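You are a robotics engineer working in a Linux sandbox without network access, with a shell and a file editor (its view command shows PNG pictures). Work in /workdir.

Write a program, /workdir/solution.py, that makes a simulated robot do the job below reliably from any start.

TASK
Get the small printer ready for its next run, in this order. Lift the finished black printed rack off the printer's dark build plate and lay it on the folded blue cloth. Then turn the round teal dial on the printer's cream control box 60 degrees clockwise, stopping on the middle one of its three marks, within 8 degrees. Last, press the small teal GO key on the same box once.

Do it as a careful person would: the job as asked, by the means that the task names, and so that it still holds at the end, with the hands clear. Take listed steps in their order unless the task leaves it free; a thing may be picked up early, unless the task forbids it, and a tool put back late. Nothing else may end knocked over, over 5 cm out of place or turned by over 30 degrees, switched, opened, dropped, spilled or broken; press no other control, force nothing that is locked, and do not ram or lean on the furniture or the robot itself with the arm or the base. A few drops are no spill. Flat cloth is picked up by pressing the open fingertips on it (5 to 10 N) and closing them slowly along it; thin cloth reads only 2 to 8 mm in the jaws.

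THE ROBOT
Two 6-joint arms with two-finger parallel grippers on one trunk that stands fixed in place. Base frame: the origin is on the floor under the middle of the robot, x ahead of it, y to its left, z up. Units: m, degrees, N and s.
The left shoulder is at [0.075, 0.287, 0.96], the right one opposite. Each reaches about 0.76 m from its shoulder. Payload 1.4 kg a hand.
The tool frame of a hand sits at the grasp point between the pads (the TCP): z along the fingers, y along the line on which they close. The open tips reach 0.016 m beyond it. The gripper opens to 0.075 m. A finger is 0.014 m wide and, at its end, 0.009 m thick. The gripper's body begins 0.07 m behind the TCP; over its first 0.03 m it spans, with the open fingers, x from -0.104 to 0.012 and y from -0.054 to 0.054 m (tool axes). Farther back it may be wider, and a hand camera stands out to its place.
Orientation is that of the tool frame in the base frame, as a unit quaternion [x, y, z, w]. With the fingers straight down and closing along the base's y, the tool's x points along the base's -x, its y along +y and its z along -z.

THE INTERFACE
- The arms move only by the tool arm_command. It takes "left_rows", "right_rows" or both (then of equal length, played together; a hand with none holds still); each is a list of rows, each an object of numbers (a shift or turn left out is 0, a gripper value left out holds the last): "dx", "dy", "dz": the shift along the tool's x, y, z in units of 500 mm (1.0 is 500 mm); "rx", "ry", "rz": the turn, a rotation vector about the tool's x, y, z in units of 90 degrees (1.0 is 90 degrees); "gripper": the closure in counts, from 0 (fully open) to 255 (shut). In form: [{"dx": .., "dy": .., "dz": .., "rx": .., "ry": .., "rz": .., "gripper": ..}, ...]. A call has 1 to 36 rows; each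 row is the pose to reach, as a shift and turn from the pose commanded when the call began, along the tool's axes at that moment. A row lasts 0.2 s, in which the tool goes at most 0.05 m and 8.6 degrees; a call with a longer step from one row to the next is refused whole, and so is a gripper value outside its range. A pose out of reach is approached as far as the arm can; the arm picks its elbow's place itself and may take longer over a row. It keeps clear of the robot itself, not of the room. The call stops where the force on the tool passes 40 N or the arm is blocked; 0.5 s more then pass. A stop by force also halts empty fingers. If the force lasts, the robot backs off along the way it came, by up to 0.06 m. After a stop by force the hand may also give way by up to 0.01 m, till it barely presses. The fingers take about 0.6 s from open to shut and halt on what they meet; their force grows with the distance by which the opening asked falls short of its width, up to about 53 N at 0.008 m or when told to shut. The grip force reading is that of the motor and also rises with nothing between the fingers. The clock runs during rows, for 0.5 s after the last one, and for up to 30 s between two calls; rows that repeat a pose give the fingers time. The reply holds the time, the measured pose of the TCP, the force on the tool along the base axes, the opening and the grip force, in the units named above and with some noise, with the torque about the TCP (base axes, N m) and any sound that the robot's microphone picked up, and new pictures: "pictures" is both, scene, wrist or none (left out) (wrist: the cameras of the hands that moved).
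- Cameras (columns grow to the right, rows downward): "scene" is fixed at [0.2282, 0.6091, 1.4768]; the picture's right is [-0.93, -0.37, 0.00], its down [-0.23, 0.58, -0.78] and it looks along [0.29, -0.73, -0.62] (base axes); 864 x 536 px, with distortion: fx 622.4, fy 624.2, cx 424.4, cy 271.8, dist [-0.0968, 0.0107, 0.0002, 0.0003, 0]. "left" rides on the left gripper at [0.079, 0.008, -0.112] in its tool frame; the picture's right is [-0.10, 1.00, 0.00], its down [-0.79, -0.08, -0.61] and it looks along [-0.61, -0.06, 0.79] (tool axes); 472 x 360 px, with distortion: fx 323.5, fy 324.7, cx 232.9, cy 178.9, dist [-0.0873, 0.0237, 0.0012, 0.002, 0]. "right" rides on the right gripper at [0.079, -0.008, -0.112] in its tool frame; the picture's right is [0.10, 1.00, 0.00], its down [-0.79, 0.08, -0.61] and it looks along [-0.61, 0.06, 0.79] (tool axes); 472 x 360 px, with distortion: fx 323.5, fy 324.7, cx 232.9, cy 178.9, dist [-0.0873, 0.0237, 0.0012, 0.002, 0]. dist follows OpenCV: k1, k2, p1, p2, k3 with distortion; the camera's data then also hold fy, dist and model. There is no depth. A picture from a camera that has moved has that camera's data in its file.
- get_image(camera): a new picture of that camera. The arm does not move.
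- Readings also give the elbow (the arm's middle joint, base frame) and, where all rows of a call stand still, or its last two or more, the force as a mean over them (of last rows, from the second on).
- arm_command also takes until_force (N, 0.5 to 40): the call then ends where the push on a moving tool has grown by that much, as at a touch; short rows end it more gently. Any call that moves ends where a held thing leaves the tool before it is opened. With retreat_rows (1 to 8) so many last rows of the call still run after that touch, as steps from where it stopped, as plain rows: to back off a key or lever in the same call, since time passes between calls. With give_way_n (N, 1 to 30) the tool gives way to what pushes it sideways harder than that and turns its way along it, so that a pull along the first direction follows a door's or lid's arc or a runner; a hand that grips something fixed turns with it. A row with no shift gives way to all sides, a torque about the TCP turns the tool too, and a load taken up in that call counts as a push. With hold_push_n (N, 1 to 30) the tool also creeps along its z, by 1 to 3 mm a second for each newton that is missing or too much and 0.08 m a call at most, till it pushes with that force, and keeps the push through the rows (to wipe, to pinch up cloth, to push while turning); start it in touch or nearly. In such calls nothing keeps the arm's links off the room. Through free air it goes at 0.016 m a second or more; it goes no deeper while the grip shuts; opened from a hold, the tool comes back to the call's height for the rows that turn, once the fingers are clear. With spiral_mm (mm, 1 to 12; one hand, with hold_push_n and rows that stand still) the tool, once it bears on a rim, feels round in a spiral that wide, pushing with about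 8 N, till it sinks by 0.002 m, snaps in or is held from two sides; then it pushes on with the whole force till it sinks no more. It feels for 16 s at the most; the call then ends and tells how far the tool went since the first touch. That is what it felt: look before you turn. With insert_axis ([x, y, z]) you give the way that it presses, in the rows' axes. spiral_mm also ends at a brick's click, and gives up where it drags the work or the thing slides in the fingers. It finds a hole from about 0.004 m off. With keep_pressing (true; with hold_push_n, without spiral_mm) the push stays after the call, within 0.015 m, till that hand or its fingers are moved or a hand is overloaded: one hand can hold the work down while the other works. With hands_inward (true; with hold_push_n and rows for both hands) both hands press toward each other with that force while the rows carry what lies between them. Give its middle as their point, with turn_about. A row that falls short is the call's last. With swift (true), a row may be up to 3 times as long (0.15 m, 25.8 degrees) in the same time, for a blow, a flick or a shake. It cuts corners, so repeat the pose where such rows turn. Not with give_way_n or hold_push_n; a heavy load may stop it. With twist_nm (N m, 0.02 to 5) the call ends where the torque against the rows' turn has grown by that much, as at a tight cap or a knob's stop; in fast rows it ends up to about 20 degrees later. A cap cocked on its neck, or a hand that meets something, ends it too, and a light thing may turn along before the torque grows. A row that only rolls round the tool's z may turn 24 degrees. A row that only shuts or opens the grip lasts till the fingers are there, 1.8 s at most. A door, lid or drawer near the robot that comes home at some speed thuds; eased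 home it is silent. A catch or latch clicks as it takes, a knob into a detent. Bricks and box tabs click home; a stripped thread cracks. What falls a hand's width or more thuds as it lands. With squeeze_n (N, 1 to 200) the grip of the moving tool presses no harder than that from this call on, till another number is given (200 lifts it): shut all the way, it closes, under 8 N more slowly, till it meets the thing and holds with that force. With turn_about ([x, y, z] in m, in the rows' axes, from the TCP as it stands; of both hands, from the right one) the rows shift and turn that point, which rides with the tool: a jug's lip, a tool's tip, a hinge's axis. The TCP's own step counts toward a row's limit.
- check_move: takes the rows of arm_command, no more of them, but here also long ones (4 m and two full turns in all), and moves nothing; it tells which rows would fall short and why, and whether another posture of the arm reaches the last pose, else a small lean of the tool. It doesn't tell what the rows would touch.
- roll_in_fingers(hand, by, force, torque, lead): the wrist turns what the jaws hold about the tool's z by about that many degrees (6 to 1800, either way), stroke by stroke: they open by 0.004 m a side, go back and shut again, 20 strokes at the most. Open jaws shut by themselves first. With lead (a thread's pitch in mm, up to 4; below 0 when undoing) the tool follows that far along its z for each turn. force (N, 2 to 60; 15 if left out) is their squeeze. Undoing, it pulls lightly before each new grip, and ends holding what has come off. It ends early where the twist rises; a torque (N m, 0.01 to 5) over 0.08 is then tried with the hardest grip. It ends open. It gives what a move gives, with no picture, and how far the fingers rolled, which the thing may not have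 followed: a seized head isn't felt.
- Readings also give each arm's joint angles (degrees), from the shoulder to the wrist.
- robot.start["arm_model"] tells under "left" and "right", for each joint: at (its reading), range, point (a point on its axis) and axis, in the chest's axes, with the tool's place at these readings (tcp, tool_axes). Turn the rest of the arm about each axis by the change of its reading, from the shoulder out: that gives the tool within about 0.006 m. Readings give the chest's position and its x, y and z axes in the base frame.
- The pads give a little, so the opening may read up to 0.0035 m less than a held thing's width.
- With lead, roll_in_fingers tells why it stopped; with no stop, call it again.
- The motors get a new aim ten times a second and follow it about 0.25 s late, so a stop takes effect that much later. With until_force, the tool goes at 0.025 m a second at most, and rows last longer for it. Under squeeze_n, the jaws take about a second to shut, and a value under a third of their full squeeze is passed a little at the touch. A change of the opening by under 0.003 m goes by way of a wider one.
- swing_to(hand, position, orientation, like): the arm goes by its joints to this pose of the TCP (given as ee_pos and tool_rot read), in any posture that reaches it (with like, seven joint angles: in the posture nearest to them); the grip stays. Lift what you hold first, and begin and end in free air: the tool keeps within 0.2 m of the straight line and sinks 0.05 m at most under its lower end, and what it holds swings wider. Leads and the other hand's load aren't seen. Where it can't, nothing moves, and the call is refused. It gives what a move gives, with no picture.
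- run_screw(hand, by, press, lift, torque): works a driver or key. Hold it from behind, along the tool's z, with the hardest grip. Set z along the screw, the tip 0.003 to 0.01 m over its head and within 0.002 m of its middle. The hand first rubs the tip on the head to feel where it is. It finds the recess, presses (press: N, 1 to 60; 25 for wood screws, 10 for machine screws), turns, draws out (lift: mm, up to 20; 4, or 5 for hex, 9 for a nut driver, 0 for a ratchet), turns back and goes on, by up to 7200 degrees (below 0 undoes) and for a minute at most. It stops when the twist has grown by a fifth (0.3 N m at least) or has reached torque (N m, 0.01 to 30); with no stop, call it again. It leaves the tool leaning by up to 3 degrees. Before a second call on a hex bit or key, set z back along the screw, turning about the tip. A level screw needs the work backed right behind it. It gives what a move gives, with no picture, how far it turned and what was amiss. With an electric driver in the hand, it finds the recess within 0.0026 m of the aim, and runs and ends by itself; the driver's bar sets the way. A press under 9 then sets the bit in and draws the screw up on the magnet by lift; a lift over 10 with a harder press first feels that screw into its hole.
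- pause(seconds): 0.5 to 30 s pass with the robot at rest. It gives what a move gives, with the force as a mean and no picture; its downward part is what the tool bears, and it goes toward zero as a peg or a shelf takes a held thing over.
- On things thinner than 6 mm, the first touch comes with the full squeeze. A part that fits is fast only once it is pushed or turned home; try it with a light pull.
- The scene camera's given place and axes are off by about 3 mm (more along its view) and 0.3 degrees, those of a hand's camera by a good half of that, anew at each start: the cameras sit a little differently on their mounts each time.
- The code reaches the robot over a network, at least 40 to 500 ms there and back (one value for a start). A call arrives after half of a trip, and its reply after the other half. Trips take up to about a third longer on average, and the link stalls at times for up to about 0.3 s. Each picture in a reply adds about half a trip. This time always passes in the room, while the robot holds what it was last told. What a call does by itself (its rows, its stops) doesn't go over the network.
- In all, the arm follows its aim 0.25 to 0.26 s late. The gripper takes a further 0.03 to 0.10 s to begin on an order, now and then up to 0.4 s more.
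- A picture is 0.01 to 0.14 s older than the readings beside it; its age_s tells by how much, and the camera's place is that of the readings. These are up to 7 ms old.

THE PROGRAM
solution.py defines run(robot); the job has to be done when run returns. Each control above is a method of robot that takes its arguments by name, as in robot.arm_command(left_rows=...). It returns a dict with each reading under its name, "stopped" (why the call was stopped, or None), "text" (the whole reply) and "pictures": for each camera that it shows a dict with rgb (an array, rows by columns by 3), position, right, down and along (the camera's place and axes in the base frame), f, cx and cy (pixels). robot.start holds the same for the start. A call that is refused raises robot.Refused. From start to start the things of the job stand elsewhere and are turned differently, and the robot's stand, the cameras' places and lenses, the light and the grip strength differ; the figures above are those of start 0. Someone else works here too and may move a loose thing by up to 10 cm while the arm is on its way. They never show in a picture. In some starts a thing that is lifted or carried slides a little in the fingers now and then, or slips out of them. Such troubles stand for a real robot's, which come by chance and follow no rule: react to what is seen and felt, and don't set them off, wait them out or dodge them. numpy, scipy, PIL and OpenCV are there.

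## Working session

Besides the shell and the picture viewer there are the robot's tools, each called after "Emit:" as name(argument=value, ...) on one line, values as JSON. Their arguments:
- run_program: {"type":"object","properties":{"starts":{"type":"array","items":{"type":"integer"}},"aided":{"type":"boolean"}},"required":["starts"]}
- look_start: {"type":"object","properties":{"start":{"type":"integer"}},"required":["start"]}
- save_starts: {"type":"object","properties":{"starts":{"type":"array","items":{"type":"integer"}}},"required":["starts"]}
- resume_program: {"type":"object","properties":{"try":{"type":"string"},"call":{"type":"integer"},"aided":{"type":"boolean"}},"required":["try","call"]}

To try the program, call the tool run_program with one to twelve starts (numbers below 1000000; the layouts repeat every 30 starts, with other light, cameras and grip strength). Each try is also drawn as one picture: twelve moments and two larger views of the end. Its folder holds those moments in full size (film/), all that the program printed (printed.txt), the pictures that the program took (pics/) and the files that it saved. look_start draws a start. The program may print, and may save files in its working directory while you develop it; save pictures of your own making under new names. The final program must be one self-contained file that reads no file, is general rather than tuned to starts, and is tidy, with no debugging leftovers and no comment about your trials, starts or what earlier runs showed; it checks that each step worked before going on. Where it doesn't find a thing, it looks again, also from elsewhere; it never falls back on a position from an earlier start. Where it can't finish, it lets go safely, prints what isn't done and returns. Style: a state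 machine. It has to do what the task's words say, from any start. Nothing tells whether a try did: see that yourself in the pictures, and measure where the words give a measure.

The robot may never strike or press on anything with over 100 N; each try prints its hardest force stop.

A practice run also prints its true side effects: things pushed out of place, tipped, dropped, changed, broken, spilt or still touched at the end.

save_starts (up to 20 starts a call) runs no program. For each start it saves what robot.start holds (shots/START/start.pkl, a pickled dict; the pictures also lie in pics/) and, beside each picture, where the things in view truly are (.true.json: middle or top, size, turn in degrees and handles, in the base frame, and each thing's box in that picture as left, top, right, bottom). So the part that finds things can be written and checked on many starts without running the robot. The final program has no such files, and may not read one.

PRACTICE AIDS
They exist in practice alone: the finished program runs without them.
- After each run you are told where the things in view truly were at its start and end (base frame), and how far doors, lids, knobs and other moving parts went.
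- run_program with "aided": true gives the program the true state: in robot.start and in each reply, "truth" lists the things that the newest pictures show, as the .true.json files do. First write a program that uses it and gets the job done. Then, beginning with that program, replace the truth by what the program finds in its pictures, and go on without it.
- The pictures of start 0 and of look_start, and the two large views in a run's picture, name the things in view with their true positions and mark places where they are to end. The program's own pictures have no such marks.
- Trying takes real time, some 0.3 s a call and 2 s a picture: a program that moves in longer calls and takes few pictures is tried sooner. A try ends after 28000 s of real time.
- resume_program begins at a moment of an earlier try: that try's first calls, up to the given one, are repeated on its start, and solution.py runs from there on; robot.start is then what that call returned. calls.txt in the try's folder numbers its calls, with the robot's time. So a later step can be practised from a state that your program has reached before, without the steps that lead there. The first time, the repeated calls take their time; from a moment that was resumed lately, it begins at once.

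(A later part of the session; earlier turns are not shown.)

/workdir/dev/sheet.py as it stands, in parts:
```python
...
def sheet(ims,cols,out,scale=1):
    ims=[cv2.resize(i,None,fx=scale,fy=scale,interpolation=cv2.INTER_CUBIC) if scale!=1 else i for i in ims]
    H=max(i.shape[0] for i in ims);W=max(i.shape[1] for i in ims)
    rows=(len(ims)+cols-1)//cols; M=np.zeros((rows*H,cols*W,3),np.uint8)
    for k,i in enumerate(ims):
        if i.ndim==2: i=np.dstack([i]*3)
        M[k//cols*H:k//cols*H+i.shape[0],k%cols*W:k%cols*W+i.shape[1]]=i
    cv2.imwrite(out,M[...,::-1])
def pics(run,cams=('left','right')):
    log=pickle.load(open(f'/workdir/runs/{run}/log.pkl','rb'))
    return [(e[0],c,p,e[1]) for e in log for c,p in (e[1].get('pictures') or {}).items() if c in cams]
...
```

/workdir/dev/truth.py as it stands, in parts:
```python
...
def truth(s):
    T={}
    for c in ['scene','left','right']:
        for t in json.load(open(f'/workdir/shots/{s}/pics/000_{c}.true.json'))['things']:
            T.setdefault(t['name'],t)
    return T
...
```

```bash
cd /workdir; cat dev/src/30_kin.py dev/src/40_vision.py dev/src/50_survey.py
```

```text
# ---------------------------------------------------------------- the arm

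# Joint values: azimuth, shoulder, elbow bend (0 is straight), wrist pitch, wrist swing, roll.
# An arm's root frame lies on its first axis at the height of the shoulder.
SHOULDER_OUT, UPPER_ARM, FOREARM, WRIST, FOREARM_KINK = 0.02, 0.264, 0.2522, 0.074, 13.76 * DEG
HUB_TO_TCP = np.array([0.044, 0, 0.1663])
JOINT_LOW = np.array([-140, -80, 14, -85, -84, -114]) * DEG
JOINT_HIGH = np.array([140, 112, 155, 85, 84, 114]) * DEG
FULL_OPENING, TIP_REACH, TIP_HALF_WIDTH = 0.075, 0.016, 0.007
FINGERTIP_BALLS = 4


def _fingers(opening):
    """Outline of each finger (tool frame) at its tip, its waist and its root."""
    half = opening / 2
    cuts = ((TIP_REACH, -0.007, 0.007, 0.0, 0.006), (-0.020, -0.042, 0.009, -0.001, 0.016),
            (-0.050, -0.104, 0.012, -0.003, 0.035), (-0.066, -0.104, 0.012, -0.003, 0.035))
    return [[level(rectangle(x0, x1, side * (half + y0), side * (half + y1)), z) for z, x0, x1, y0, y1 in cuts]
            for side in (-1, 1)]


def _hand_balls(opening):
    """Balls (x, y, z, radius) in the tool frame that stand for the hand; fingertips first."""
    half = opening / 2
    balls = [(x, s * (half + 0.004), 0.011, 0.005) for x in (-0.003, 0.003) for s in (-1, 1)]
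    for s in (-1, 1):
        balls += [(0.004, s * (half + 0.008), -0.022, 0.006), (-0.036, s * (half + 0.008), -0.022, 0.006)]
        balls += [(x, s * (half + 0.025), -0.056, 0.011) for x in (0.002, -0.048, -0.096)]
        balls += [(x, s * 0.022, -0.072, 0.014) for x in (-0.002, -0.048, -0.092)]
    balls += [(-0.044, 0, z, 0.031) for z in (-0.105, -0.14, -0.175)] + [(-0.08, 0, -0.098, 0.02)]
    balls += [(0.088, 0, -0.118, 0.02), (0.055, 0, -0.121, 0.009), (0.025, 0, -0.121, 0.009)]
    return np.array(balls)


def _chain(q):
    """Tool pose and the balls (centres, radii) of the links, in the root frame."""
    azimuth, shoulder, bend, pitch, swing, roll = (q[..., i, None] for i in range(6))
    out, across = np.cos(azimuth) * X + np.sin(azimuth) * Y, np.cos(azimuth) * Y - np.sin(azimuth) * X

    def heading(angle):
        return np.sin(angle) * out + np.cos(angle) * Z

    start = SHOULDER_OUT * out
    elbow = start + UPPER_ARM * heading(shoulder)
    wrist = elbow + FOREARM * heading(shoulder + bend)
    slope = shoulder + bend + FOREARM_KINK + pitch
    hub, inward = wrist + WRIST * heading(slope), heading(slope + np.pi / 2)
    z = np.cos(swing) * heading(slope) + np.sin(swing) * across
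    x = np.cos(roll) * inward + np.sin(roll) * np.cross(z, inward)
    tool = pose(np.stack([x, np.cross(z, x), z], -1), hub + HUB_TO_TCP[0] * x + HUB_TO_TCP[2] * z)
    knee = elbow + 0.06 * heading(shoulder + bend + FOREARM_KINK - np.pi / 2)
    centres = [start + (elbow - start) * t for t in (0.35, 0.7, 1)]
    centres += [knee + (wrist - knee) * t for t in (0, 0.25, 0.5, 0.75, 1)] + [hub - 0.07 * inward]
    return tool, np.stack(centres, -2), np.array([0.045, 0.045, 0.055, 0.05, 0.04, 0.04, 0.04, 0.045, 0.045])


def forward(q):
    return _chain(q)[0]


def inverse(T):
    """Joint values for a tool pose in the root frame; out of reach, the bend comes out as 0."""
    x, z = T[..., :3, 0], T[..., :3, 2]
    hub = T[..., :3, 3] - T[..., :3, :3] @ HUB_TO_TCP
    azimuth = np.arctan2(hub[..., 1], hub[..., 0])
    out = np.cos(azimuth)[..., None] * X + np.sin(azimuth)[..., None] * Y
    slope = np.arctan2((z * out).sum(-1), z[..., 2]) % (2 * np.pi)
    swing = np.arcsin(np.clip((z * np.cross(Z, out)).sum(-1), -1, 1))
    far = (hub * out).sum(-1) - SHOULDER_OUT - WRIST * np.sin(slope)
    high = hub[..., 2] - WRIST * np.cos(slope)
    bend = np.arccos(np.clip((far ** 2 + high ** 2 - UPPER_ARM ** 2 - FOREARM ** 2) / (2 * UPPER_ARM * FOREARM), -1, 1))
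    shoulder = np.arctan2(far, high) - np.arctan2(FOREARM * np.sin(bend), UPPER_ARM + FOREARM * np.cos(bend))
    inward = np.cos(slope)[..., None] * out - np.sin(slope)[..., None] * Z
    roll = np.arctan2((np.cross(inward, x) * z).sum(-1), (inward * x).sum(-1))
    return np.stack([azimuth, shoulder, bend, slope - shoulder - bend - FOREARM_KINK, swing, roll], -1)


def joint_room(q):
    """How far the joints are from their nearest limit; negative beyond it."""
    return np.minimum(q - JOINT_LOW, JOINT_HIGH - q).min(-1)


def arm_balls(root, q, opening):
    """Centres and radii of the balls that stand for an arm; fingertips first."""
    tool, centres, radii = _chain(q)
    hand = _hand_balls(opening)
    centres = np.concatenate([apply(tool, hand[:, :3]), centres], -2)
    return apply(root, centres), np.r_[hand[:, 3], radii]


def hand_solids(opening):
    """Convex pieces (tool frame) of the hand that its own camera sees."""
    pieces = [np.vstack(cuts[i:i + 2]) for cuts in _fingers(opening) for i in range(3)]
    return pieces + [prism(rectangle(-0.104, 0.012, -0.075, 0.075), -0.075, -0.060)]


# ---------------------------------------------------------------- pictures

class View:
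    """A picture together with its camera's pose in the printer's frame."""

    def __init__(self, picture, place):
        self.place = place
        self.rgb = np.asarray(picture["rgb"], np.float32)
        self.focal = np.array([picture["f"], picture.get("fy", picture["f"])])
        self.centre = np.array([picture["cx"], picture["cy"]])
        self.dist = np.asarray(picture.get("dist", np.zeros(5)), float)
        self.free = np.ones(self.rgb.shape[:2], np.float32)     # 0 where the robot hides the room
        self.free[:3], self.free[-3:], self.free[:, :3], self.free[:, -3:] = 0, 0, 0, 0

    def pixels(self, local):
        """Pixels of points given in the camera's frame."""
        flat = local[..., :2] / np.maximum(local[..., 2:], 1e-3)
        x, y = np.clip(flat[..., 0], -3, 3), np.clip(flat[..., 1], -3, 3)
        k1, k2, p1, p2, k3 = self.dist
        r2 = np.minimum(x * x + y * y, 1.5)
        gain = 1 + r2 * (k1 + r2 * (k2 + r2 * k3))
        bent = np.stack([x * gain + 2 * p1 * x * y + p2 * (r2 + 2 * x * x),
                         y * gain + p1 * (r2 + 2 * y * y) + 2 * p2 * x * y], -1)
        return bent * self.focal + self.centre

    def project(self, points, place=None):
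        return self.pixels(apply(inv(self.place if place is None else place), points))

    def ray(self, pixel):
        matrix = np.array([[self.focal[0], 0, self.centre[0]], [0, self.focal[1], self.centre[1]], [0, 0, 1]])
        flat = cv2.undistortPoints(np.array([[pixel]], float), matrix, self.dist).ravel()
        return self.place[:3, :3] @ unit(np.r_[flat, 1])

    def hide_solid(self, local, rim=3):
        """Mask a convex solid given in the camera's frame."""
        hull = cv2.convexHull(np.int32(self.pixels(local)))
        cv2.fillConvexPoly(self.free, hull, 0)
        cv2.polylines(self.free, [hull], True, 0, 2 * rim)

    def hide_balls(self, centres, radii):
        for local, radius in zip(apply(inv(self.place), centres), radii):
            if local[2] > radius:
                self.hide_solid(local + level(circle(radius, 12), 0))

    def sample(self, image, pixels):
        where = [pixels[..., 1], pixels[..., 0]]
        if image.ndim == 2:
            return map_coordinates(image, where, order=1)
        return np.stack([map_coordinates(image[..., c], where, order=1) for c in range(image.shape[2])], -1)

    def plan(self, bounds, z, step):
        """The level z seen from above (rows along x, columns along y), and where it is in sight."""
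        xs, ys = np.arange(bounds[0], bounds[1], step), np.arange(bounds[2], bounds[3], step)
        pixels = self.project(level(np.transpose(grid(xs, ys)), z)).reshape(len(xs), len(ys), 2).astype(np.float32)
        return [cv2.remap(image, pixels, None, cv2.INTER_LINEAR) for image in (self.rgb, self.free)]


def tealness(rgb):
    red, green, blue = np.moveaxis(rgb + 5, -1, 0)
    return ((green - red) / (green + red) > 0.14) & (abs(green - blue) / (green + blue) < 0.13) & (green > 35)


def blueness(rgb):
    red, green, blue = np.moveaxis(rgb + 5, -1, 0)
    return (blue > 1.45 * red) & (blue > 1.28 * green) & (blue > 35)


# ---------------------------------------------------------------- the control panel

def _panel_probes():
    """Spots on the panel that should look cream, dark and teal."""
    cream = [(x, y) for x in (-0.025, 0.040) for y in (-0.056, -0.04, -0.02, 0.0, 0.02, 0.036)]
    cream += [(0.004, -0.048), (-0.008, -0.029), (-0.008, 0.029), (0.004, -0.03), (0.031, -0.05)]
    dark = [(x, y) for x in (0.050, 0.074) for y in (-0.052, -0.032, -0.012, 0.008, 0.028)]
    teal = np.vstack([level(circle(0.009, 6), DIAL_TOP), [GO_KEY + 0.0045 * Y * s for s in (-1, 1)]])
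    return [apply(PANEL, spots) for spots in (level(np.array(cream), -0.001), level(np.array(dark), -0.001), teal)]


PANEL_PROBES = _panel_probes()
DIAL_MIDDLE = apply(PANEL, (0, 0, 0.7 * DIAL_TOP))


def panel_likeness(view, places):
    """How much the picture looks like the panel (0 to 1) from each of these camera poses."""
    cream, dark, teal = (view.sample(view.rgb, view.project(spots, places)) for spots in PANEL_PROBES)
    seen = [view.sample(view.free, view.project(spots, places)) for spots in PANEL_PROBES]
    white = np.maximum(np.median(cream[..., 0], -1, keepdims=True), 60)
    fits = [(cream[..., 0] > 0.72 * white) & (cream[..., 2] < 1.2 * cream[..., 0]),
            dark[..., 0] < 0.68 * white, tealness(teal)]
    return np.prod([((fit * s).sum(-1) + 0.5) / (s.sum(-1) + 1 + 0.2 * (1 - s).sum(-1))
                    for fit, s in zip(fits, seen)], 0) ** 0.5


def teal_spots(view):
    """Rays toward teal blobs, with the distance at which each would be as large as the dial."""
    mask = (tealness(cv2.blur(view.rgb, (2, 2))) & (view.free > 0)).astype(np.uint8)
    _, _, stats, centres = cv2.connectedComponentsWithStats(cv2.morphologyEx(mask, cv2.MORPH_CLOSE, np.ones((5, 5))))
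    return [(view.ray(centre - 0.5), view.focal[0] * DIAL_RADIUS / np.sqrt(area / np.pi))
            for centre, area in zip(centres[1:], stats[1:, cv2.CC_STAT_AREA]) if area >= 30]


def search_panel(view):
    """Camera poses from which the picture may show the panel, the likeliest first.

    Only the height and the slope of view.place are relied on, and those loosely.
    """
    found = []
    for ray, size_distance in teal_spots(view):
        distance = (DIAL_MIDDLE[2] - view.place[2, 3]) / min(ray[2], -0.05)
        if 0.5 < size_distance / distance < 2.2:
            scale, yaw = grid(np.array([0.88, 0.94, 1, 1.06, 1.13]), np.arange(0, 360, 4) * DEG)
            places = shift(DIAL_MIDDLE) @ yawed(yaw) @ pose(view.place[:3, :3], -np.outer(scale * distance, ray))
            likeness = panel_likeness(view, places) - 0.3 * abs(scale - 1)
            found.append((likeness.max(), places[likeness >= likeness.max() - 1e-6]))
    return [places[len(places) // 2] for score, places in sorted(found, key=lambda f: -f[0])[:3] if score > 0.5]


def aim_at_panel(view):
    """Camera poses near view.place that are turned so as to put the dial on a teal blob."""
    wanted = DIAL_MIDDLE - view.place[:3, 3]
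    places = []
    for ray, size_distance in teal_spots(view):
        axis = np.cross(ray, unit(wanted))
        if np.linalg.norm(axis) < 14 * DEG and 0.6 < size_distance / np.linalg.norm(wanted) < 2:
            rolls = turn(np.outer(np.arange(-8, 9, 2) * DEG, unit(wanted)))
            options = shift(view.place[:3, 3]) @ rolls @ turn(axis) @ pose(view.place[:3, :3])
            likeness = panel_likeness(view, options)
            best = options[likeness >= likeness.max() - 1e-6]
            places.append((likeness.max(), best[len(best) // 2]))
    return [place for score, place in sorted(places, key=lambda p: -p[0])[:2] if score > 0.4]


def _outline(view, place, solid):
    """Points on the outline of a convex solid as the camera sees it, with outward normals."""
    corners = view.project(solid, place)
    hull = cv2.convexHull(corners.astype(np.float32), returnPoints=False).ravel()
    trim = 1.5 if len(solid) <= 8 else 0
    points, normals = [], []
    for i, j in zip(hull, np.roll(hull, -1)):
        side = corners[j] - corners[i]
        length = np.hypot(*side)
        if length > 2 * trim + 1:
            normal = np.array([side[1], -side[0]]) / length
            count = int(np.clip((length - 2 * trim) / 3, 1, 30))
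            for t in (trim + (np.arange(count) + 0.5) / count * (length - 2 * trim)) / length:
                points.append(solid[i] + t * (solid[j] - solid[i]))
                normals.append(normal * np.sign(normal @ (corners[i] - corners[hull].mean(0))))
    return np.reshape(points, (-1, 3)), np.reshape(normals, (-1, 2))


def _panel_edges(view, place, reach):
    """Outline points of the panel's parts and the dark-to-cream edges found next to them."""
    points, normals = map(np.vstack, zip(*(_outline(view, place, part) for part in PANEL_PARTS)))
    pixels = view.project(points, place)
    steps = np.arange(-reach - 2, reach + 2.1, 0.5)
    line = pixels[:, None] + normals[:, None] * steps[:, None]
    aside = normals[:, None, ::-1] * (-1, 1)
    profile = sum(view.sample(view.rgb[..., 0], line + k * aside) for k in (-1, 0, 1)) / 3
    rise, rows = profile[:, 4:] - profile[:, :-4], np.arange(len(points))
    peak = rise[:, 2:-2].argmax(1) + 2
    weights = np.maximum(np.stack([rise[rows, peak + k] for k in range(-2, 3)], 1) - rise[rows, peak, None] / 2, 0)
    offsets = steps[peak + 2] + weights @ np.arange(-1, 1.1, 0.5) / (weights.sum(1) + 1e-9)
    found = pixels + normals * offsets[:, None]
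    good = (rise[rows, peak] > 0.13 * profile.max(1) + 5) & (view.sample(view.free, found) > 0.99)
    return points[good], normals[good], found[good], len(points)


def fit_panel(view, place):
    """Refine a camera pose on the panel's edges.

    Returns the pose and the information matrix of its error (a small motion in the printer's
    frame about the dial), or None where the picture does not bear the fit out.
    """
    centred, size = shift(DIAL_MIDDLE), view.focal[0] / np.linalg.norm(place[:3, 3] - DIAL_MIDDLE)
    hold = np.array([1 / 0.06] * 3 + [1 / 0.01] * 3 + [3])
    for reach in np.maximum(np.array([0.007, 0.005, 0.003, 0.0015, 0.001]) * size, 2):
        points, normals, found, wanted = _panel_edges(view, place, reach)
        if len(points) < 25:
            return None

        def misses(v):
            moved = centred @ from_vector(v) @ inv(centred) @ place
            return np.r_[((view.project(points, moved) - found) * normals).sum(1) + v[6], v * hold]

        fit = least_squares(misses, np.zeros(7), loss="cauchy", f_scale=reach / 6, x_scale=1 / hold, max_nfev=25)
        place = centred @ from_vector(fit.x) @ inv(centred) @ place
    close = abs(fit.fun[:-7]) < 0.6
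    if close.sum() < max(25, 0.4 * wanted) or close.mean() < 0.7 or panel_likeness(view, place) < 0.6:
        return None
    slopes = np.vstack([fit.jac[:-7][close] / 0.25, np.diag(hold)])
    return place, np.linalg.inv(np.linalg.inv(slopes.T @ slopes)[:6, :6])


def pointer_angle(view):
    """Angle of the dial's white pointer about the panel's z, or None where it is not seen."""
    angles = np.arange(-180, 180) * DEG
    radius, angle = grid(np.linspace(0.007, 0.0135, 10), angles)
    pixels = view.project(apply(PANEL, level(np.c_[radius * np.cos(angle), radius * np.sin(angle)], DIAL_TOP)))
    red = view.sample(view.rgb[..., 0], pixels).reshape(10, -1)
    free = view.sample(view.free, pixels).reshape(10, -1).min(0) > 0.99
    if free.mean() < 0.4:
        return None
    base = np.median(red[:, free])
    glow = np.where(free, red.mean(0) - base, 0)
    near = (glow.argmax() + np.arange(-14, 15)) % len(angles)
    if glow.max() < 0.5 * base or not free[near].all():
        return None
    weights = np.maximum(glow[near] - glow.max() / 2, 0)
    return float(np.angle(weights @ np.exp(1j * angles[near])))


# ---------------------------------------------------------------- calibration

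def picture_pose(picture):
    axes = np.transpose([picture["right"], picture["down"], picture["along"]])
    return pose(Rotation.from_matrix(axes).as_matrix(), picture["position"])


def tool_pose(reply, hand):
    return pose(Rotation.from_quat(reply[hand + "_tool_rot"]).as_matrix(), reply[hand + "_ee_pos"])


class Survey:
    """Where the printer stands and how the cameras and arms differ from their readings.

    One least-squares fit explains all pictures of the panel. Its unknowns: the printer's pose, the
    scene camera's mount and, for each arm, joint offsets, its root's mount and its camera's mount.
    """
    PRINTER, SCENE = slice(0, 6), slice(6, 12)
    ARM = {"left": 12, "right": 30}
    ARM_SPREAD = np.r_[np.array([1, 1, 1.5, 2.5, 2, 2.5]) * DEG, np.array([0.6, 0.6, 0.05]) * DEG, [0.007] * 3,
                       [0.2 * DEG] * 3, [0.0015] * 3]
    SPREAD = np.r_[1e-4, 1e-4, 1, 0.3, 0.3, 0.01, [0.3 * DEG] * 3, 0.003, 0.003, 0.005, ARM_SPREAD, ARM_SPREAD]
    UNEXPLAINED = np.diag(np.r_[[0.12 * DEG] * 3, [0.0005] * 3] ** 2)

    def __init__(self, start):
        chest = pose(np.transpose(start["chest axes"]), start["chest position"])
        self.read_root, self.read_mount = {}, {}
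        for hand in HANDS:
            axis, shoulder = start["arm_model"][hand]["point"][:2]
            self.read_root[hand] = shift(apply(chest, (axis[0], axis[1], shoulder[2])))
            self.read_mount[hand] = inv(tool_pose(start, hand)) @ picture_pose(start["pictures"][hand])
        self.rough = pose()             # the printer in the base frame, before the fit
        self.values = np.zeros(len(self.SPREAD))
        self.sightings = []

    def base(self, values=None):
        """The base frame, seen from the printer's."""
        return inv(self.rough @ from_vector((self.values if values is None else values)[..., self.PRINTER]))

    def arm(self, hand, values=None):
        """An arm's root in the printer's frame, its joint offsets and its camera in the tool frame."""
        own = (self.values if values is None else values)[..., self.ARM[hand]:self.ARM[hand] + 18]
        root = self.base(values) @ self.read_root[hand] @ from_vector(own[..., 6:12])
        return root, own[..., :6], self.read_mount[hand] @ from_vector(own[..., 12:])

    def tool(self, hand, reading, values=None):
        """True tool pose in the printer's frame, from the pose that the motors read."""
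        root, offsets, _ = self.arm(hand, values)
        local = inv(self.read_root[hand]) @ reading
        q = inverse(local)
        return root @ forward(q + offsets) @ inv(forward(q)) @ local

    def camera(self, name, reading, values=None):
        """True camera pose in the printer's frame, from the pose given with its picture."""
        if name == "scene":
            mount = from_vector((self.values if values is None else values)[..., self.SCENE])
            return self.base(values) @ reading @ mount
        return self.tool(name, reading @ inv(self.read_mount[name]), values) @ self.arm(name, values)[2]

    def add(self, name, reading, place, information):
        """Take in one sighting of the panel and fit everything anew."""
        if not self.sightings:
            whole = reading @ inv(place)
            dial = apply(whole, DIAL_MIDDLE)
            self.rough = shift((dial[0], dial[1], 0)) @ yawed(yaw_of(whole))
        weight = np.linalg.cholesky(np.linalg.inv(np.linalg.inv(information) + self.UNEXPLAINED))
        self.sightings.append((name, reading, place, weight))
        nudges = np.vstack([np.zeros(len(self.SPREAD)), np.diag(self.SPREAD) * 1e-4])
        for _ in range(4):
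            rows = [(self.values + nudges) / self.SPREAD]
            for sighting in self.sightings:
                miss = self._miss(self.values + nudges, *sighting)
                rows.append(miss / np.sqrt(1 + miss[0] @ miss[0] / 30))
            rows = np.hstack(rows)
            self.values = self.values - np.linalg.lstsq((rows[1:] - rows[0]).T / 1e-4, rows[0], rcond=None)[0] * self.SPREAD

    def _miss(self, values, name, reading, place, weight):
        centred = shift(DIAL_MIDDLE)
        return to_vector(inv(centred) @ self.camera(name, reading, values) @ inv(place) @ centred) @ weight

    def count(self, name):
        return sum(sighting[0] == name for sighting in self.sightings)
```

```bash
cd /workdir; cat dev/t1.py dev/truth.py dev/sheet.py dev/ex_base.py dev/mk.sh; cat solution.py | tail -60
```

```text
import sys,glob,time; sys.path.insert(0,'dev')
exec(''.join(open(f).read() for f in sorted(glob.glob('dev/src/[1-5]*.py'))))
from truth import *
from sheet import *
np.set_printoptions(precision=1,suppress=True,linewidth=200)
def pframe(s):
    d=truth(s)['small printer dial']; yaw=np.round(np.degrees(np.arctan2(d['axis'][1],d['axis'][0])))
    return shift([*d['pivot'][:2],0])@yawed(yaw*DEG)
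if __name__=='__main__':
  for s in range(40):
    st=start(s); sv=Survey(st); out=f'{s}'; t=time.time()
    for name in ('scene','left','right'):
        p=st['pictures'][name]; v=View(p,picture_pose(p))
        if name!='scene':
            for so in hand_solids(0.075): v.hide_solid(apply(inv(sv.read_mount[name]),so))
        res=None; c=search_panel(v)
        for pl in c:
            res=fit_panel(v,pl)
            if res: break
        if res:
            sv.add(name,picture_pose(p),*res); e=to_vector(sv.base()@pframe(s)); out+=f' {name} {e[2]/DEG:.1f} {e[3:]*1000}'
        else: out+=f' {name} -({len(c)})'
    print(out,round(time.time()-t,1))
import json,pickle,numpy as np
def truth(s):
    T={}
    for c in ['scene','left','right']:
        for t in json.load(open(f'/workdir/shots/{s}/pics/000_{c}.true.json'))['things']:
            T.setdefault(t['name'],t)
    return T
def start(s): return pickle.load(open(f'/workdir/shots/{s}/start.pkl','rb'))
import sys,pickle,numpy as np,cv2
def sheet(ims,cols,out,scale=1):
    ims=[cv2.resize(i,None,fx=scale,fy=scale,interpolation=cv2.INTER_CUBIC) if scale!=1 else i for i in ims]
    H=max(i.shape[0] for i in ims);W=max(i.shape[1] for i in ims)
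    rows=(len(ims)+cols-1)//cols; M=np.zeros((rows*H,cols*W,3),np.uint8)
    for k,i in enumerate(ims):
        if i.ndim==2: i=np.dstack([i]*3)
        M[k//cols*H:k//cols*H+i.shape[0],k%cols*W:k%cols*W+i.shape[1]]=i
    cv2.imwrite(out,M[...,::-1])
def pics(run,cams=('left','right')):
    log=pickle.load(open(f'/workdir/runs/{run}/log.pkl','rb'))
    return [(e[0],c,p,e[1]) for e in log for c,p in (e[1].get('pictures') or {}).items() if c in cams]
if __name__=='__main__':
    P=pics(sys.argv[1],sys.argv[2].split(','))
    sheet([p[2]['rgb'] for p in P],int(sys.argv[3]),'/workdir/dev/z.png',float(sys.argv[4]) if len(sys.argv)>4 else 1)
    print([p[0] for p in P])
import pickle,time
def unitv(v): return unit(v)
def tool(r,h): return pose(Rot.from_quat(r[h+'_tool_rot']).as_matrix(),r[h+'_ee_pos'])
def campose(p):
    return pose(Rot.from_matrix(np.array([p['right'],p['down'],p['along']]).T).as_matrix(),p['position'])
class X:
    def __init__(s,robot):
        s.robot=robot; s.r=robot.start; s.log=[]; s.cmd={h:tool(s.r,h) for h in ('left','right')}
        s.truth={t['name']:t for t in (s.r.get('truth') or [])} if isinstance(s.r.get('truth'),list) else {}
        s.cam={}
        for h in ('left','right'):
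            sg=1 if h=='left' else -1
            Rm=np.array([[-0.10*sg,1,0],[-0.79,-0.08*sg,-0.61],[-0.61,-0.06*sg,0.79]]).T
            s.cam[h]=pose(Rot.from_matrix(Rm).as_matrix(),[0.079,0.008*sg,-0.112])
    def note(s,tag,r):
        s.r=r; s.log.append((tag,r,{h:c.copy() for h,c in s.cmd.items()})); return r
    def save(s): pickle.dump(s.log,open('log.pkl','wb'))
    def err(s,h):
        D=tool(s.r,h); return np.round((D[:3,3]-s.cmd[h][:3,3])*1000,1),np.round(np.degrees(Rot.from_matrix(D[:3,:3]@s.cmd[h][:3,:3].T).as_rotvec()),1)
    def swing(s,h,T,tag='swing'):
        q,_=ik(T,h)
        r=s.robot.swing_to(hand=h,position=[float(v) for v in T[:3,3]],orientation=[float(v) for v in Rot.from_matrix(T[:3,:3]).as_quat()],like=[float(v) for v in np.insert(q,2,0)])
        s.cmd[h]=T.copy(); s.note(tag,r); print(tag,h,'t',r['time_s'],r['stopped'],s.err(h),r[h+'_wrist_force'],r[h+'_joint angles']); return r
    def rows(s,h,T,step=0.03,turn=6,grip=None):
        D=inv(s.cmd[h])@T; rv=np.degrees(Rot.from_matrix(D[:3,:3]).as_rotvec())
        n=int(max(1,np.ceil(np.linalg.norm(D[:3,3])/step),np.ceil(np.linalg.norm(rv)/turn)))
        out=[]
        for i in range(1,n+1):
            v=np.r_[D[:3,3]/0.5,rv/90]*i/n
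            row=dict(zip(('dx','dy','dz','rx','ry','rz'),map(float,v)))
            if grip is not None: row['gripper']=grip
            out.append(row)
        return out
    def move(s,h,T,tag='move',step=0.03,turn=6,grip=None,**kw):
        r=s.robot.arm_command(**{h+'_rows':s.rows(h,T,step,turn,grip)},**kw)
        s.cmd[h]=T.copy(); s.note(tag,r); print(tag,h,'t',r['time_s'],r['stopped'],s.err(h),r[h+'_wrist_force'],r[h+'_opening']); return r
    def pic(s,c,tag='pic'):
        return s.note(tag,s.robot.get_image(camera=c))
def frame(z,y,p):
    z=unit(z); y=unit(y-z*(np.dot(y,z))); return pose(np.array([np.cross(y,z),y,z]).T,p)
def find_view(x,h,target,dist,direction,pix=(0,-0.25),prefer=0):
    """camera at target-dist*direction, target seen at normalised pix; search roll"""
    best=None; d=unit(direction); ray=unit([pix[0],pix[1],1])
    R0=Rot.align_vectors([d],[ray])[0].as_matrix()
    for roll in range(0,360,5):
        C=pose(rot(d,roll)@R0,np.asarray(target)-dist*d); T=C@inv(x.cam[h])
        m,st=margin(T,h)
        if m>4 and st>0.01:
            sc=abs(ik(T,h)[0][5]-prefer)
            if best is None or sc<best[0]: best=(sc,T)
    return None if best is None else best[1]
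cd /workdir; cat dev/kin.py dev/ex_base.py "$@" > solution.py
    def note(s,tag,r):
        s.r=r; s.log.append((tag,r,{h:c.copy() for h,c in s.cmd.items()})); return r
    def save(s): pickle.dump(s.log,open('log.pkl','wb'))
    def err(s,h):
        D=tool(s.r,h); return np.round((D[:3,3]-s.cmd[h][:3,3])*1000,1),np.round(np.degrees(Rot.from_matrix(D[:3,:3]@s.cmd[h][:3,:3].T).as_rotvec()),1)
    def swing(s,h,T,tag='swing'):
        q,_=ik(T,h)
        r=s.robot.swing_to(hand=h,position=[float(v) for v in T[:3,3]],orientation=[float(v) for v in Rot.from_matrix(T[:3,:3]).as_quat()],like=[float(v) for v in np.insert(q,2,0)])
        s.cmd[h]=T.copy(); s.note(tag,r); print(tag,h,'t',r['time_s'],r['stopped'],s.err(h),r[h+'_wrist_force'],r[h+'_joint angles']); return r
    def rows(s,h,T,step=0.03,turn=6,grip=None):
        D=inv(s.cmd[h])@T; rv=np.degrees(Rot.from_matrix(D[:3,:3]).as_rotvec())
        n=int(max(1,np.ceil(np.linalg.norm(D[:3,3])/step),np.ceil(np.linalg.norm(rv)/turn)))
        out=[]
        for i in range(1,n+1):
            v=np.r_[D[:3,3]/0.5,rv/90]*i/n
            row=dict(zip(('dx','dy','dz','rx','ry','rz'),map(float,v)))
            if grip is not None: row['gripper']=grip
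            out.append(row)
        return out
    def move(s,h,T,tag='move',step=0.03,turn=6,grip=None,**kw):
        r=s.robot.arm_command(**{h+'_rows':s.rows(h,T,step,turn,grip)},**kw)
        s.cmd[h]=T.copy(); s.note(tag,r); print(tag,h,'t',r['time_s'],r['stopped'],s.err(h),r[h+'_wrist_force'],r[h+'_opening']); return r
    def pic(s,c,tag='pic'):
        return s.note(tag,s.robot.get_image(camera=c))
def frame(z,y,p):
    z=unit(z); y=unit(y-z*(np.dot(y,z))); return pose(np.array([np.cross(y,z),y,z]).T,p)
def find_view(x,h,target,dist,direction,pix=(0,-0.25),prefer=0):
    """camera at target-dist*direction, target seen at normalised pix; search roll"""
    best=None; d=unit(direction); ray=unit([pix[0],pix[1],1])
    R0=Rot.align_vectors([d],[ray])[0].as_matrix()
    for roll in range(0,360,5):
        C=pose(rot(d,roll)@R0,np.asarray(target)-dist*d); T=C@inv(x.cam[h])
        m,st=margin(T,h)
        if m>4 and st>0.01:
            sc=abs(ik(T,h)[0][5]-prefer)
            if best is None or sc<best[0]: best=(sc,T)
    return None if best is None else best[1]
def plan(x,start):
    C=campose(start['pictures']['scene']); out=[]
    for axis in (1,0):
        best=None
        for px in np.arange(0.3,0.56,0.04):
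          for py in np.arange(0.1,0.4,0.04):
            for pz in (1.05,1.1,1.15,1.2):
              p=np.array([px,py,pz]); v=unit(p-C[:3,3])
              for sg in (1,-1):
                for a in range(0,360,10):
                    z=rot(v,a)@unit(np.cross(v,[0,0,1])); T=frame(z,v*sg if axis==1 else np.cross(z,v*sg),p+z*0.1)
                    m,st=margin(T,'left')
                    if m>3 and st>0.01 and T[0,3]<0.56 and T[2,3]>1.0 and T[0,3]>0.25:
                        sc=np.degrees(np.arccos(v@C[:3,2]))/100+np.linalg.norm(p-C[:3,3])+ (z@[1,0,0]<0.2)
                        if best is None or sc<best[0]: best=(sc,T)
        out.append(best[1])
    return out
def run(robot):
    x=X(robot); x.swing('right',frame([0,0,-1],np.array([0,1.,0]),[0.25,-0.45,1.01]))
    for T in plan(x,robot.start):
        x.swing('left',T); x.note('p',robot.pause(seconds=1.0)); x.pic('scene')
    x.move('left',x.cmd['left'],grip=255);  x.note('p',robot.pause(seconds=1.0)); x.pic('scene'); x.pic('left')
    x.save()
```

View /workdir/start0/pics/000_scene.png

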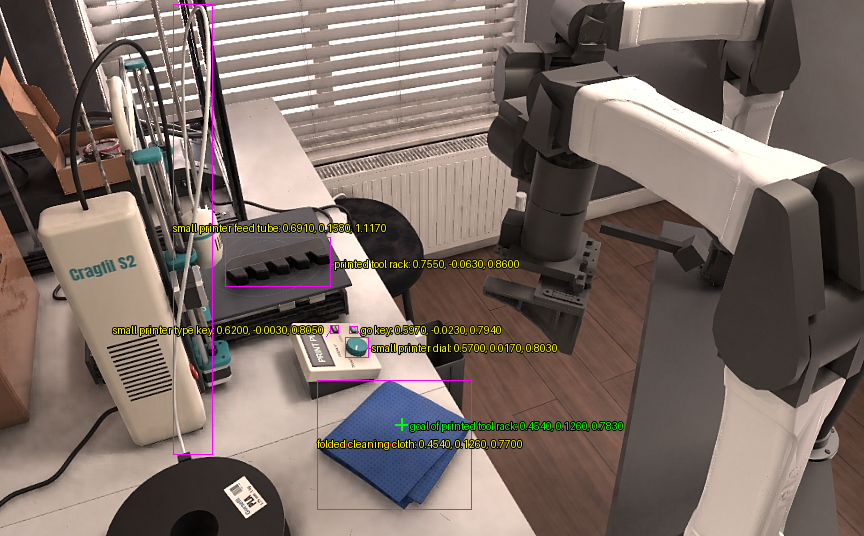

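```bash
cd /workdir; python -c "
import sys; sys.path.insert(0,'dev')
from truth import *
import json
for k,v in truth(0).items(): print(k, json.dumps(v)[:600])
"; cat dev/geo1.py | head -40; cat dev/track.py | head -40
```

```text
printed tool rack {"name": "printed tool rack", "centre": [0.755, -0.063, 0.86], "size": [0.168, 0.063, 0.02], "yaw": 45.0, "tilt": 0, "foot_top_z": [0.85, 0.87], "box": [225, 237, 330, 286]}
folded cleaning cloth {"name": "folded cleaning cloth", "centre": [0.454, 0.126, 0.77], "size": [0.161, 0.168, 0.02], "yaw": -104.0, "tilt": 0, "foot_top_z": [0.759, 0.781], "box": [317, 380, 471, 509]}
small printer dial {"name": "small printer dial", "centre": [0.57, 0.017, 0.803], "handles": [[0.57, 0.017, 0.806]], "moves": "turns", "axis": [0.24, 0.24, -0.94], "pivot": [0.571, 0.019, 0.799], "now": 0.0, "shut_open": [0.0, 120.0], "box": [345, 337, 368, 357]}
go key {"name": "go key", "centre": [0.597, -0.023, 0.794], "handles": [[0.597, -0.024, 0.796]], "moves": "slides", "axis": [0.24, 0.24, -0.94], "now": -0.0, "shut_open": [0.0, 0.002], "box": [349, 326, 357, 333]}
small printer type key {"name": "small printer type key", "centre": [0.62, -0.003, 0.805], "handles": [[0.62, -0.004, 0.807]], "moves": "slides", "axis": [0.24, 0.24, -0.94], "now": -0.0, "shut_open": [0.0, 0.002], "box": [330, 325, 338, 333]}
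small printer feed tube {"name": "small printer feed tube", "centre": [0.691, 0.158, 1.117], "corners": [[0.677, 0.292, 0.818], [0.624, 0.2, 1.176], [0.733, 0.055, 1.272], [0.776, 0.058, 1.103]], "top_z": 1.315, "box": [173, 4, 212, 454]}
import sys; sys.path.insert(0,'dev')
from sheet import *
from truth import *
from track import *
g,good=pickle.load(open('dev/cal1.pkl','rb'))
def pframe(s):
    d=truth(s)['small printer dial']; yaw=np.round(np.degrees(np.arctan2(d['axis'][1],d['axis'][0])))
    return pose(rot([0,0,1],yaw),[*d['pivot'][:2],0])
PANEL=pose(rot([0,1,0],-20),[0,0,0.799])
def scene_cam(s):
    p=start(s)['pictures']['scene']; C=inv(pframe(s)@PANEL)@campose(p)
    img=p['rgb'][...,0].astype(np.float32)
    for reach in (6,4,3,2):
        M=[]
        for k,V in enumerate(solids(g)):
            I,J,t,N=outline(p,C,V,spacing=2,trim=0 if k==1 else 1.5)
            uv=proj(p,C,V[I]*(1-t[:,None])+V[J]*t[:,None]); off,st,o=edges(img,uv,N,reach); ok=st>25
            M.append((I[ok],J[ok],t[ok],N[ok],(uv+N*off[:,None])[ok]))
        C0=C
        r=least_squares(lambda v: np.r_[resid(p,C@delta(v),g,M,v[6]),v[:3]/0.005,v[3:6]/0.002,v[6]*3],np.zeros(7),loss='cauchy',f_scale=reach/6,x_scale=[.01]*3+[.001]*3+[1])
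        C=C@delta(r.x)
    return p,PANEL@C
if __name__=='__main__':
    cams={s:scene_cam(s) for s in range(40)}; pickle.dump(cams,open('dev/scams.pkl','wb'))
    gam=lambda im: np.clip(((im/255.)**0.6)*330,0,255).astype(np.uint8)
    xr,yr=(-0.16,0.34),(-0.56,0.40); res=0.0012
    a=np.median([rectify(p,C,pose(None,[0,0,0.76]),xr,yr,res) for p,C in cams.values()],0).astype(np.uint8)
    b=np.median([rectify(p,C,pose(None,[0,0,0.85]),xr,yr,res) for p,C in cams.values()],0).astype(np.uint8)
    A=np.vstack([grid(gam(a),xr,yr,res,0.04),grid(gam(b),xr,yr,res,0.04)])
    S=[s for s in range(40) if abs(truth(s)['printed tool rack']['yaw']-45)<1]
    xr,yr=(-0.04,0.17),(-0.235,-0.14); res=0.00025
    L=[grid(gam(np.median([rectify(*cams[s],pose(None,[0,0,z]),xr,yr,res) for s in S],0)),xr,yr,res) for z in (0.865,0.870)]
    B=np.hstack(L); H=min(len(A),len(B)); cv2.imwrite('dev/z.png',np.hstack([A[:H],B[:H]])[...,::-1])
    for n in ('printed tool rack',): print(np.mean([apply(inv(pframe(s)),truth(s)[n]['centre']) for s in S],0))
import numpy as np,cv2
from scipy.ndimage import map_coordinates
from scipy.optimize import least_squares
from vis0 import *
def apply(T,X): return np.asarray(X,float)@T[:3,:3].T+T[:3,3]
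def prism(poly,z0,z1):
    poly=np.asarray(poly,float); return np.vstack([np.c_[poly,np.full(len(poly),z)] for z in (z0,z1)])
def rect(x0,x1,y0,y1): return [(x0,y0),(x1,y0),(x1,y1),(x0,y1)]
def circle(r,n=24,c=(0,0)):
    a=np.arange(n)*2*np.pi/n; return np.c_[np.cos(a),np.sin(a)]*r+c
def outline(p,C,V,spacing=3,trim=0.0):
    """samples on the silhouette of convex V: (i,j,t), pixel, normal(out)"""
    uv=proj(p,C,V); hull=cv2.convexHull(uv.astype(np.float32),returnPoints=False).ravel(); mid=uv[hull].mean(0)
    I,J,Tt,N=[],[],[],[]
    for i,j in zip(hull,np.roll(hull,-1)):
        d=uv[j]-uv[i]; L=np.hypot(*d)
        if L<1 or L<2*trim+1: continue
        n=np.array([d[1],-d[0]])/L; n*=np.sign(n@(uv[i]-mid)); k=max(1,int((L-2*trim)/spacing))
        for t in (trim+(np.arange(k)+0.5)/k*(L-2*trim))/L: I.append(i);J.append(j);Tt.append(t);N.append(n)
    return np.array(I,int),np.array(J,int),np.array(Tt),np.array(N).reshape(-1,2)
def edges(img,uv,N,reach):
    s=np.arange(-reach-2,reach+2.01,0.5); G=uv[:,None]+N[:,None]*s[None,:,None]
    Tn=np.c_[-N[:,1],N[:,0]]
    v=sum(map_coordinates(img,[(G+Tn[:,None]*o)[...,1],(G+Tn[:,None]*o)[...,0]],order=1,mode='nearest') for o in (-1,0,1))/3
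    g=v[:,4:]-v[:,:-4]; s=s[2:-2]
    k=np.clip(g[:,2:-2].argmax(1)+2,2,len(s)-3); r=np.arange(len(k))
    w=np.maximum(np.stack([g[r,k+o] for o in range(-2,3)],1)-0.5*g[r,k][:,None],0)
    off=s[k]+(w*np.arange(-1,1.1,0.5)).sum(1)/(w.sum(1)+1e-9)
    return off,g[r,k],v[r,k+2+np.minimum(4,len(s)+1-k-1)*1]
def delta(v): return pose(Rot.from_rotvec(v[:3]).as_matrix(),v[3:6])
G0=dict(dx0=43,dx1=79,dy0=-57,dy1=37,dz=-1.5,r=16.5,zt=9,zb=-1,gx=5,gy=7,tx=5,ty=8.5,kz=1.2,kb=-2)
def solids(g):
    return [prism(rect(g['dx0'],g['dx1'],g['dy0'],g['dy1']),g['dz'],g['dz']+1e-6)/1000,
      prism(circle(g['r']),g['zb'],g['zt'])/1000,
      prism(rect(-12-g['gx'],-12+g['gx'],-48-g['gy'],-48+g['gy']),g['kb'],g['kz'])/1000,
      prism(rect(20-g['tx'],20+g['tx'],-50-g['ty'],-50+g['ty']),g['kb'],g['kz'])/1000]
def measure(p,C,g,reach):
    img=p['rgb'][...,0].astype(np.float32); out=[]
    for k,V in enumerate(solids(g)):
        I,J,t,N=outline(p,C,V,trim=0 if k==1 else 1.5)
```

```bash
cd /workdir; cat > dev/v1.py <<'E'
import sys; sys.path.insert(0,'dev')
from sheet import *
P=pics('004_start3',('right',))
print([p[0] for p in P])
gam=lambda im: np.clip(((im/255.)**0.6)*330,0,255).astype(np.uint8)
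sheet([gam(p[2]['rgb']) for p in P[-4:]],2,'dev/z.png',1.5)
E
python dev/v1.py
```

```text
['dial0.15', 'dial0.1', 'dial0.06', 'dial0.03', 'rack', 'rack', 'rack', 'rack']
```

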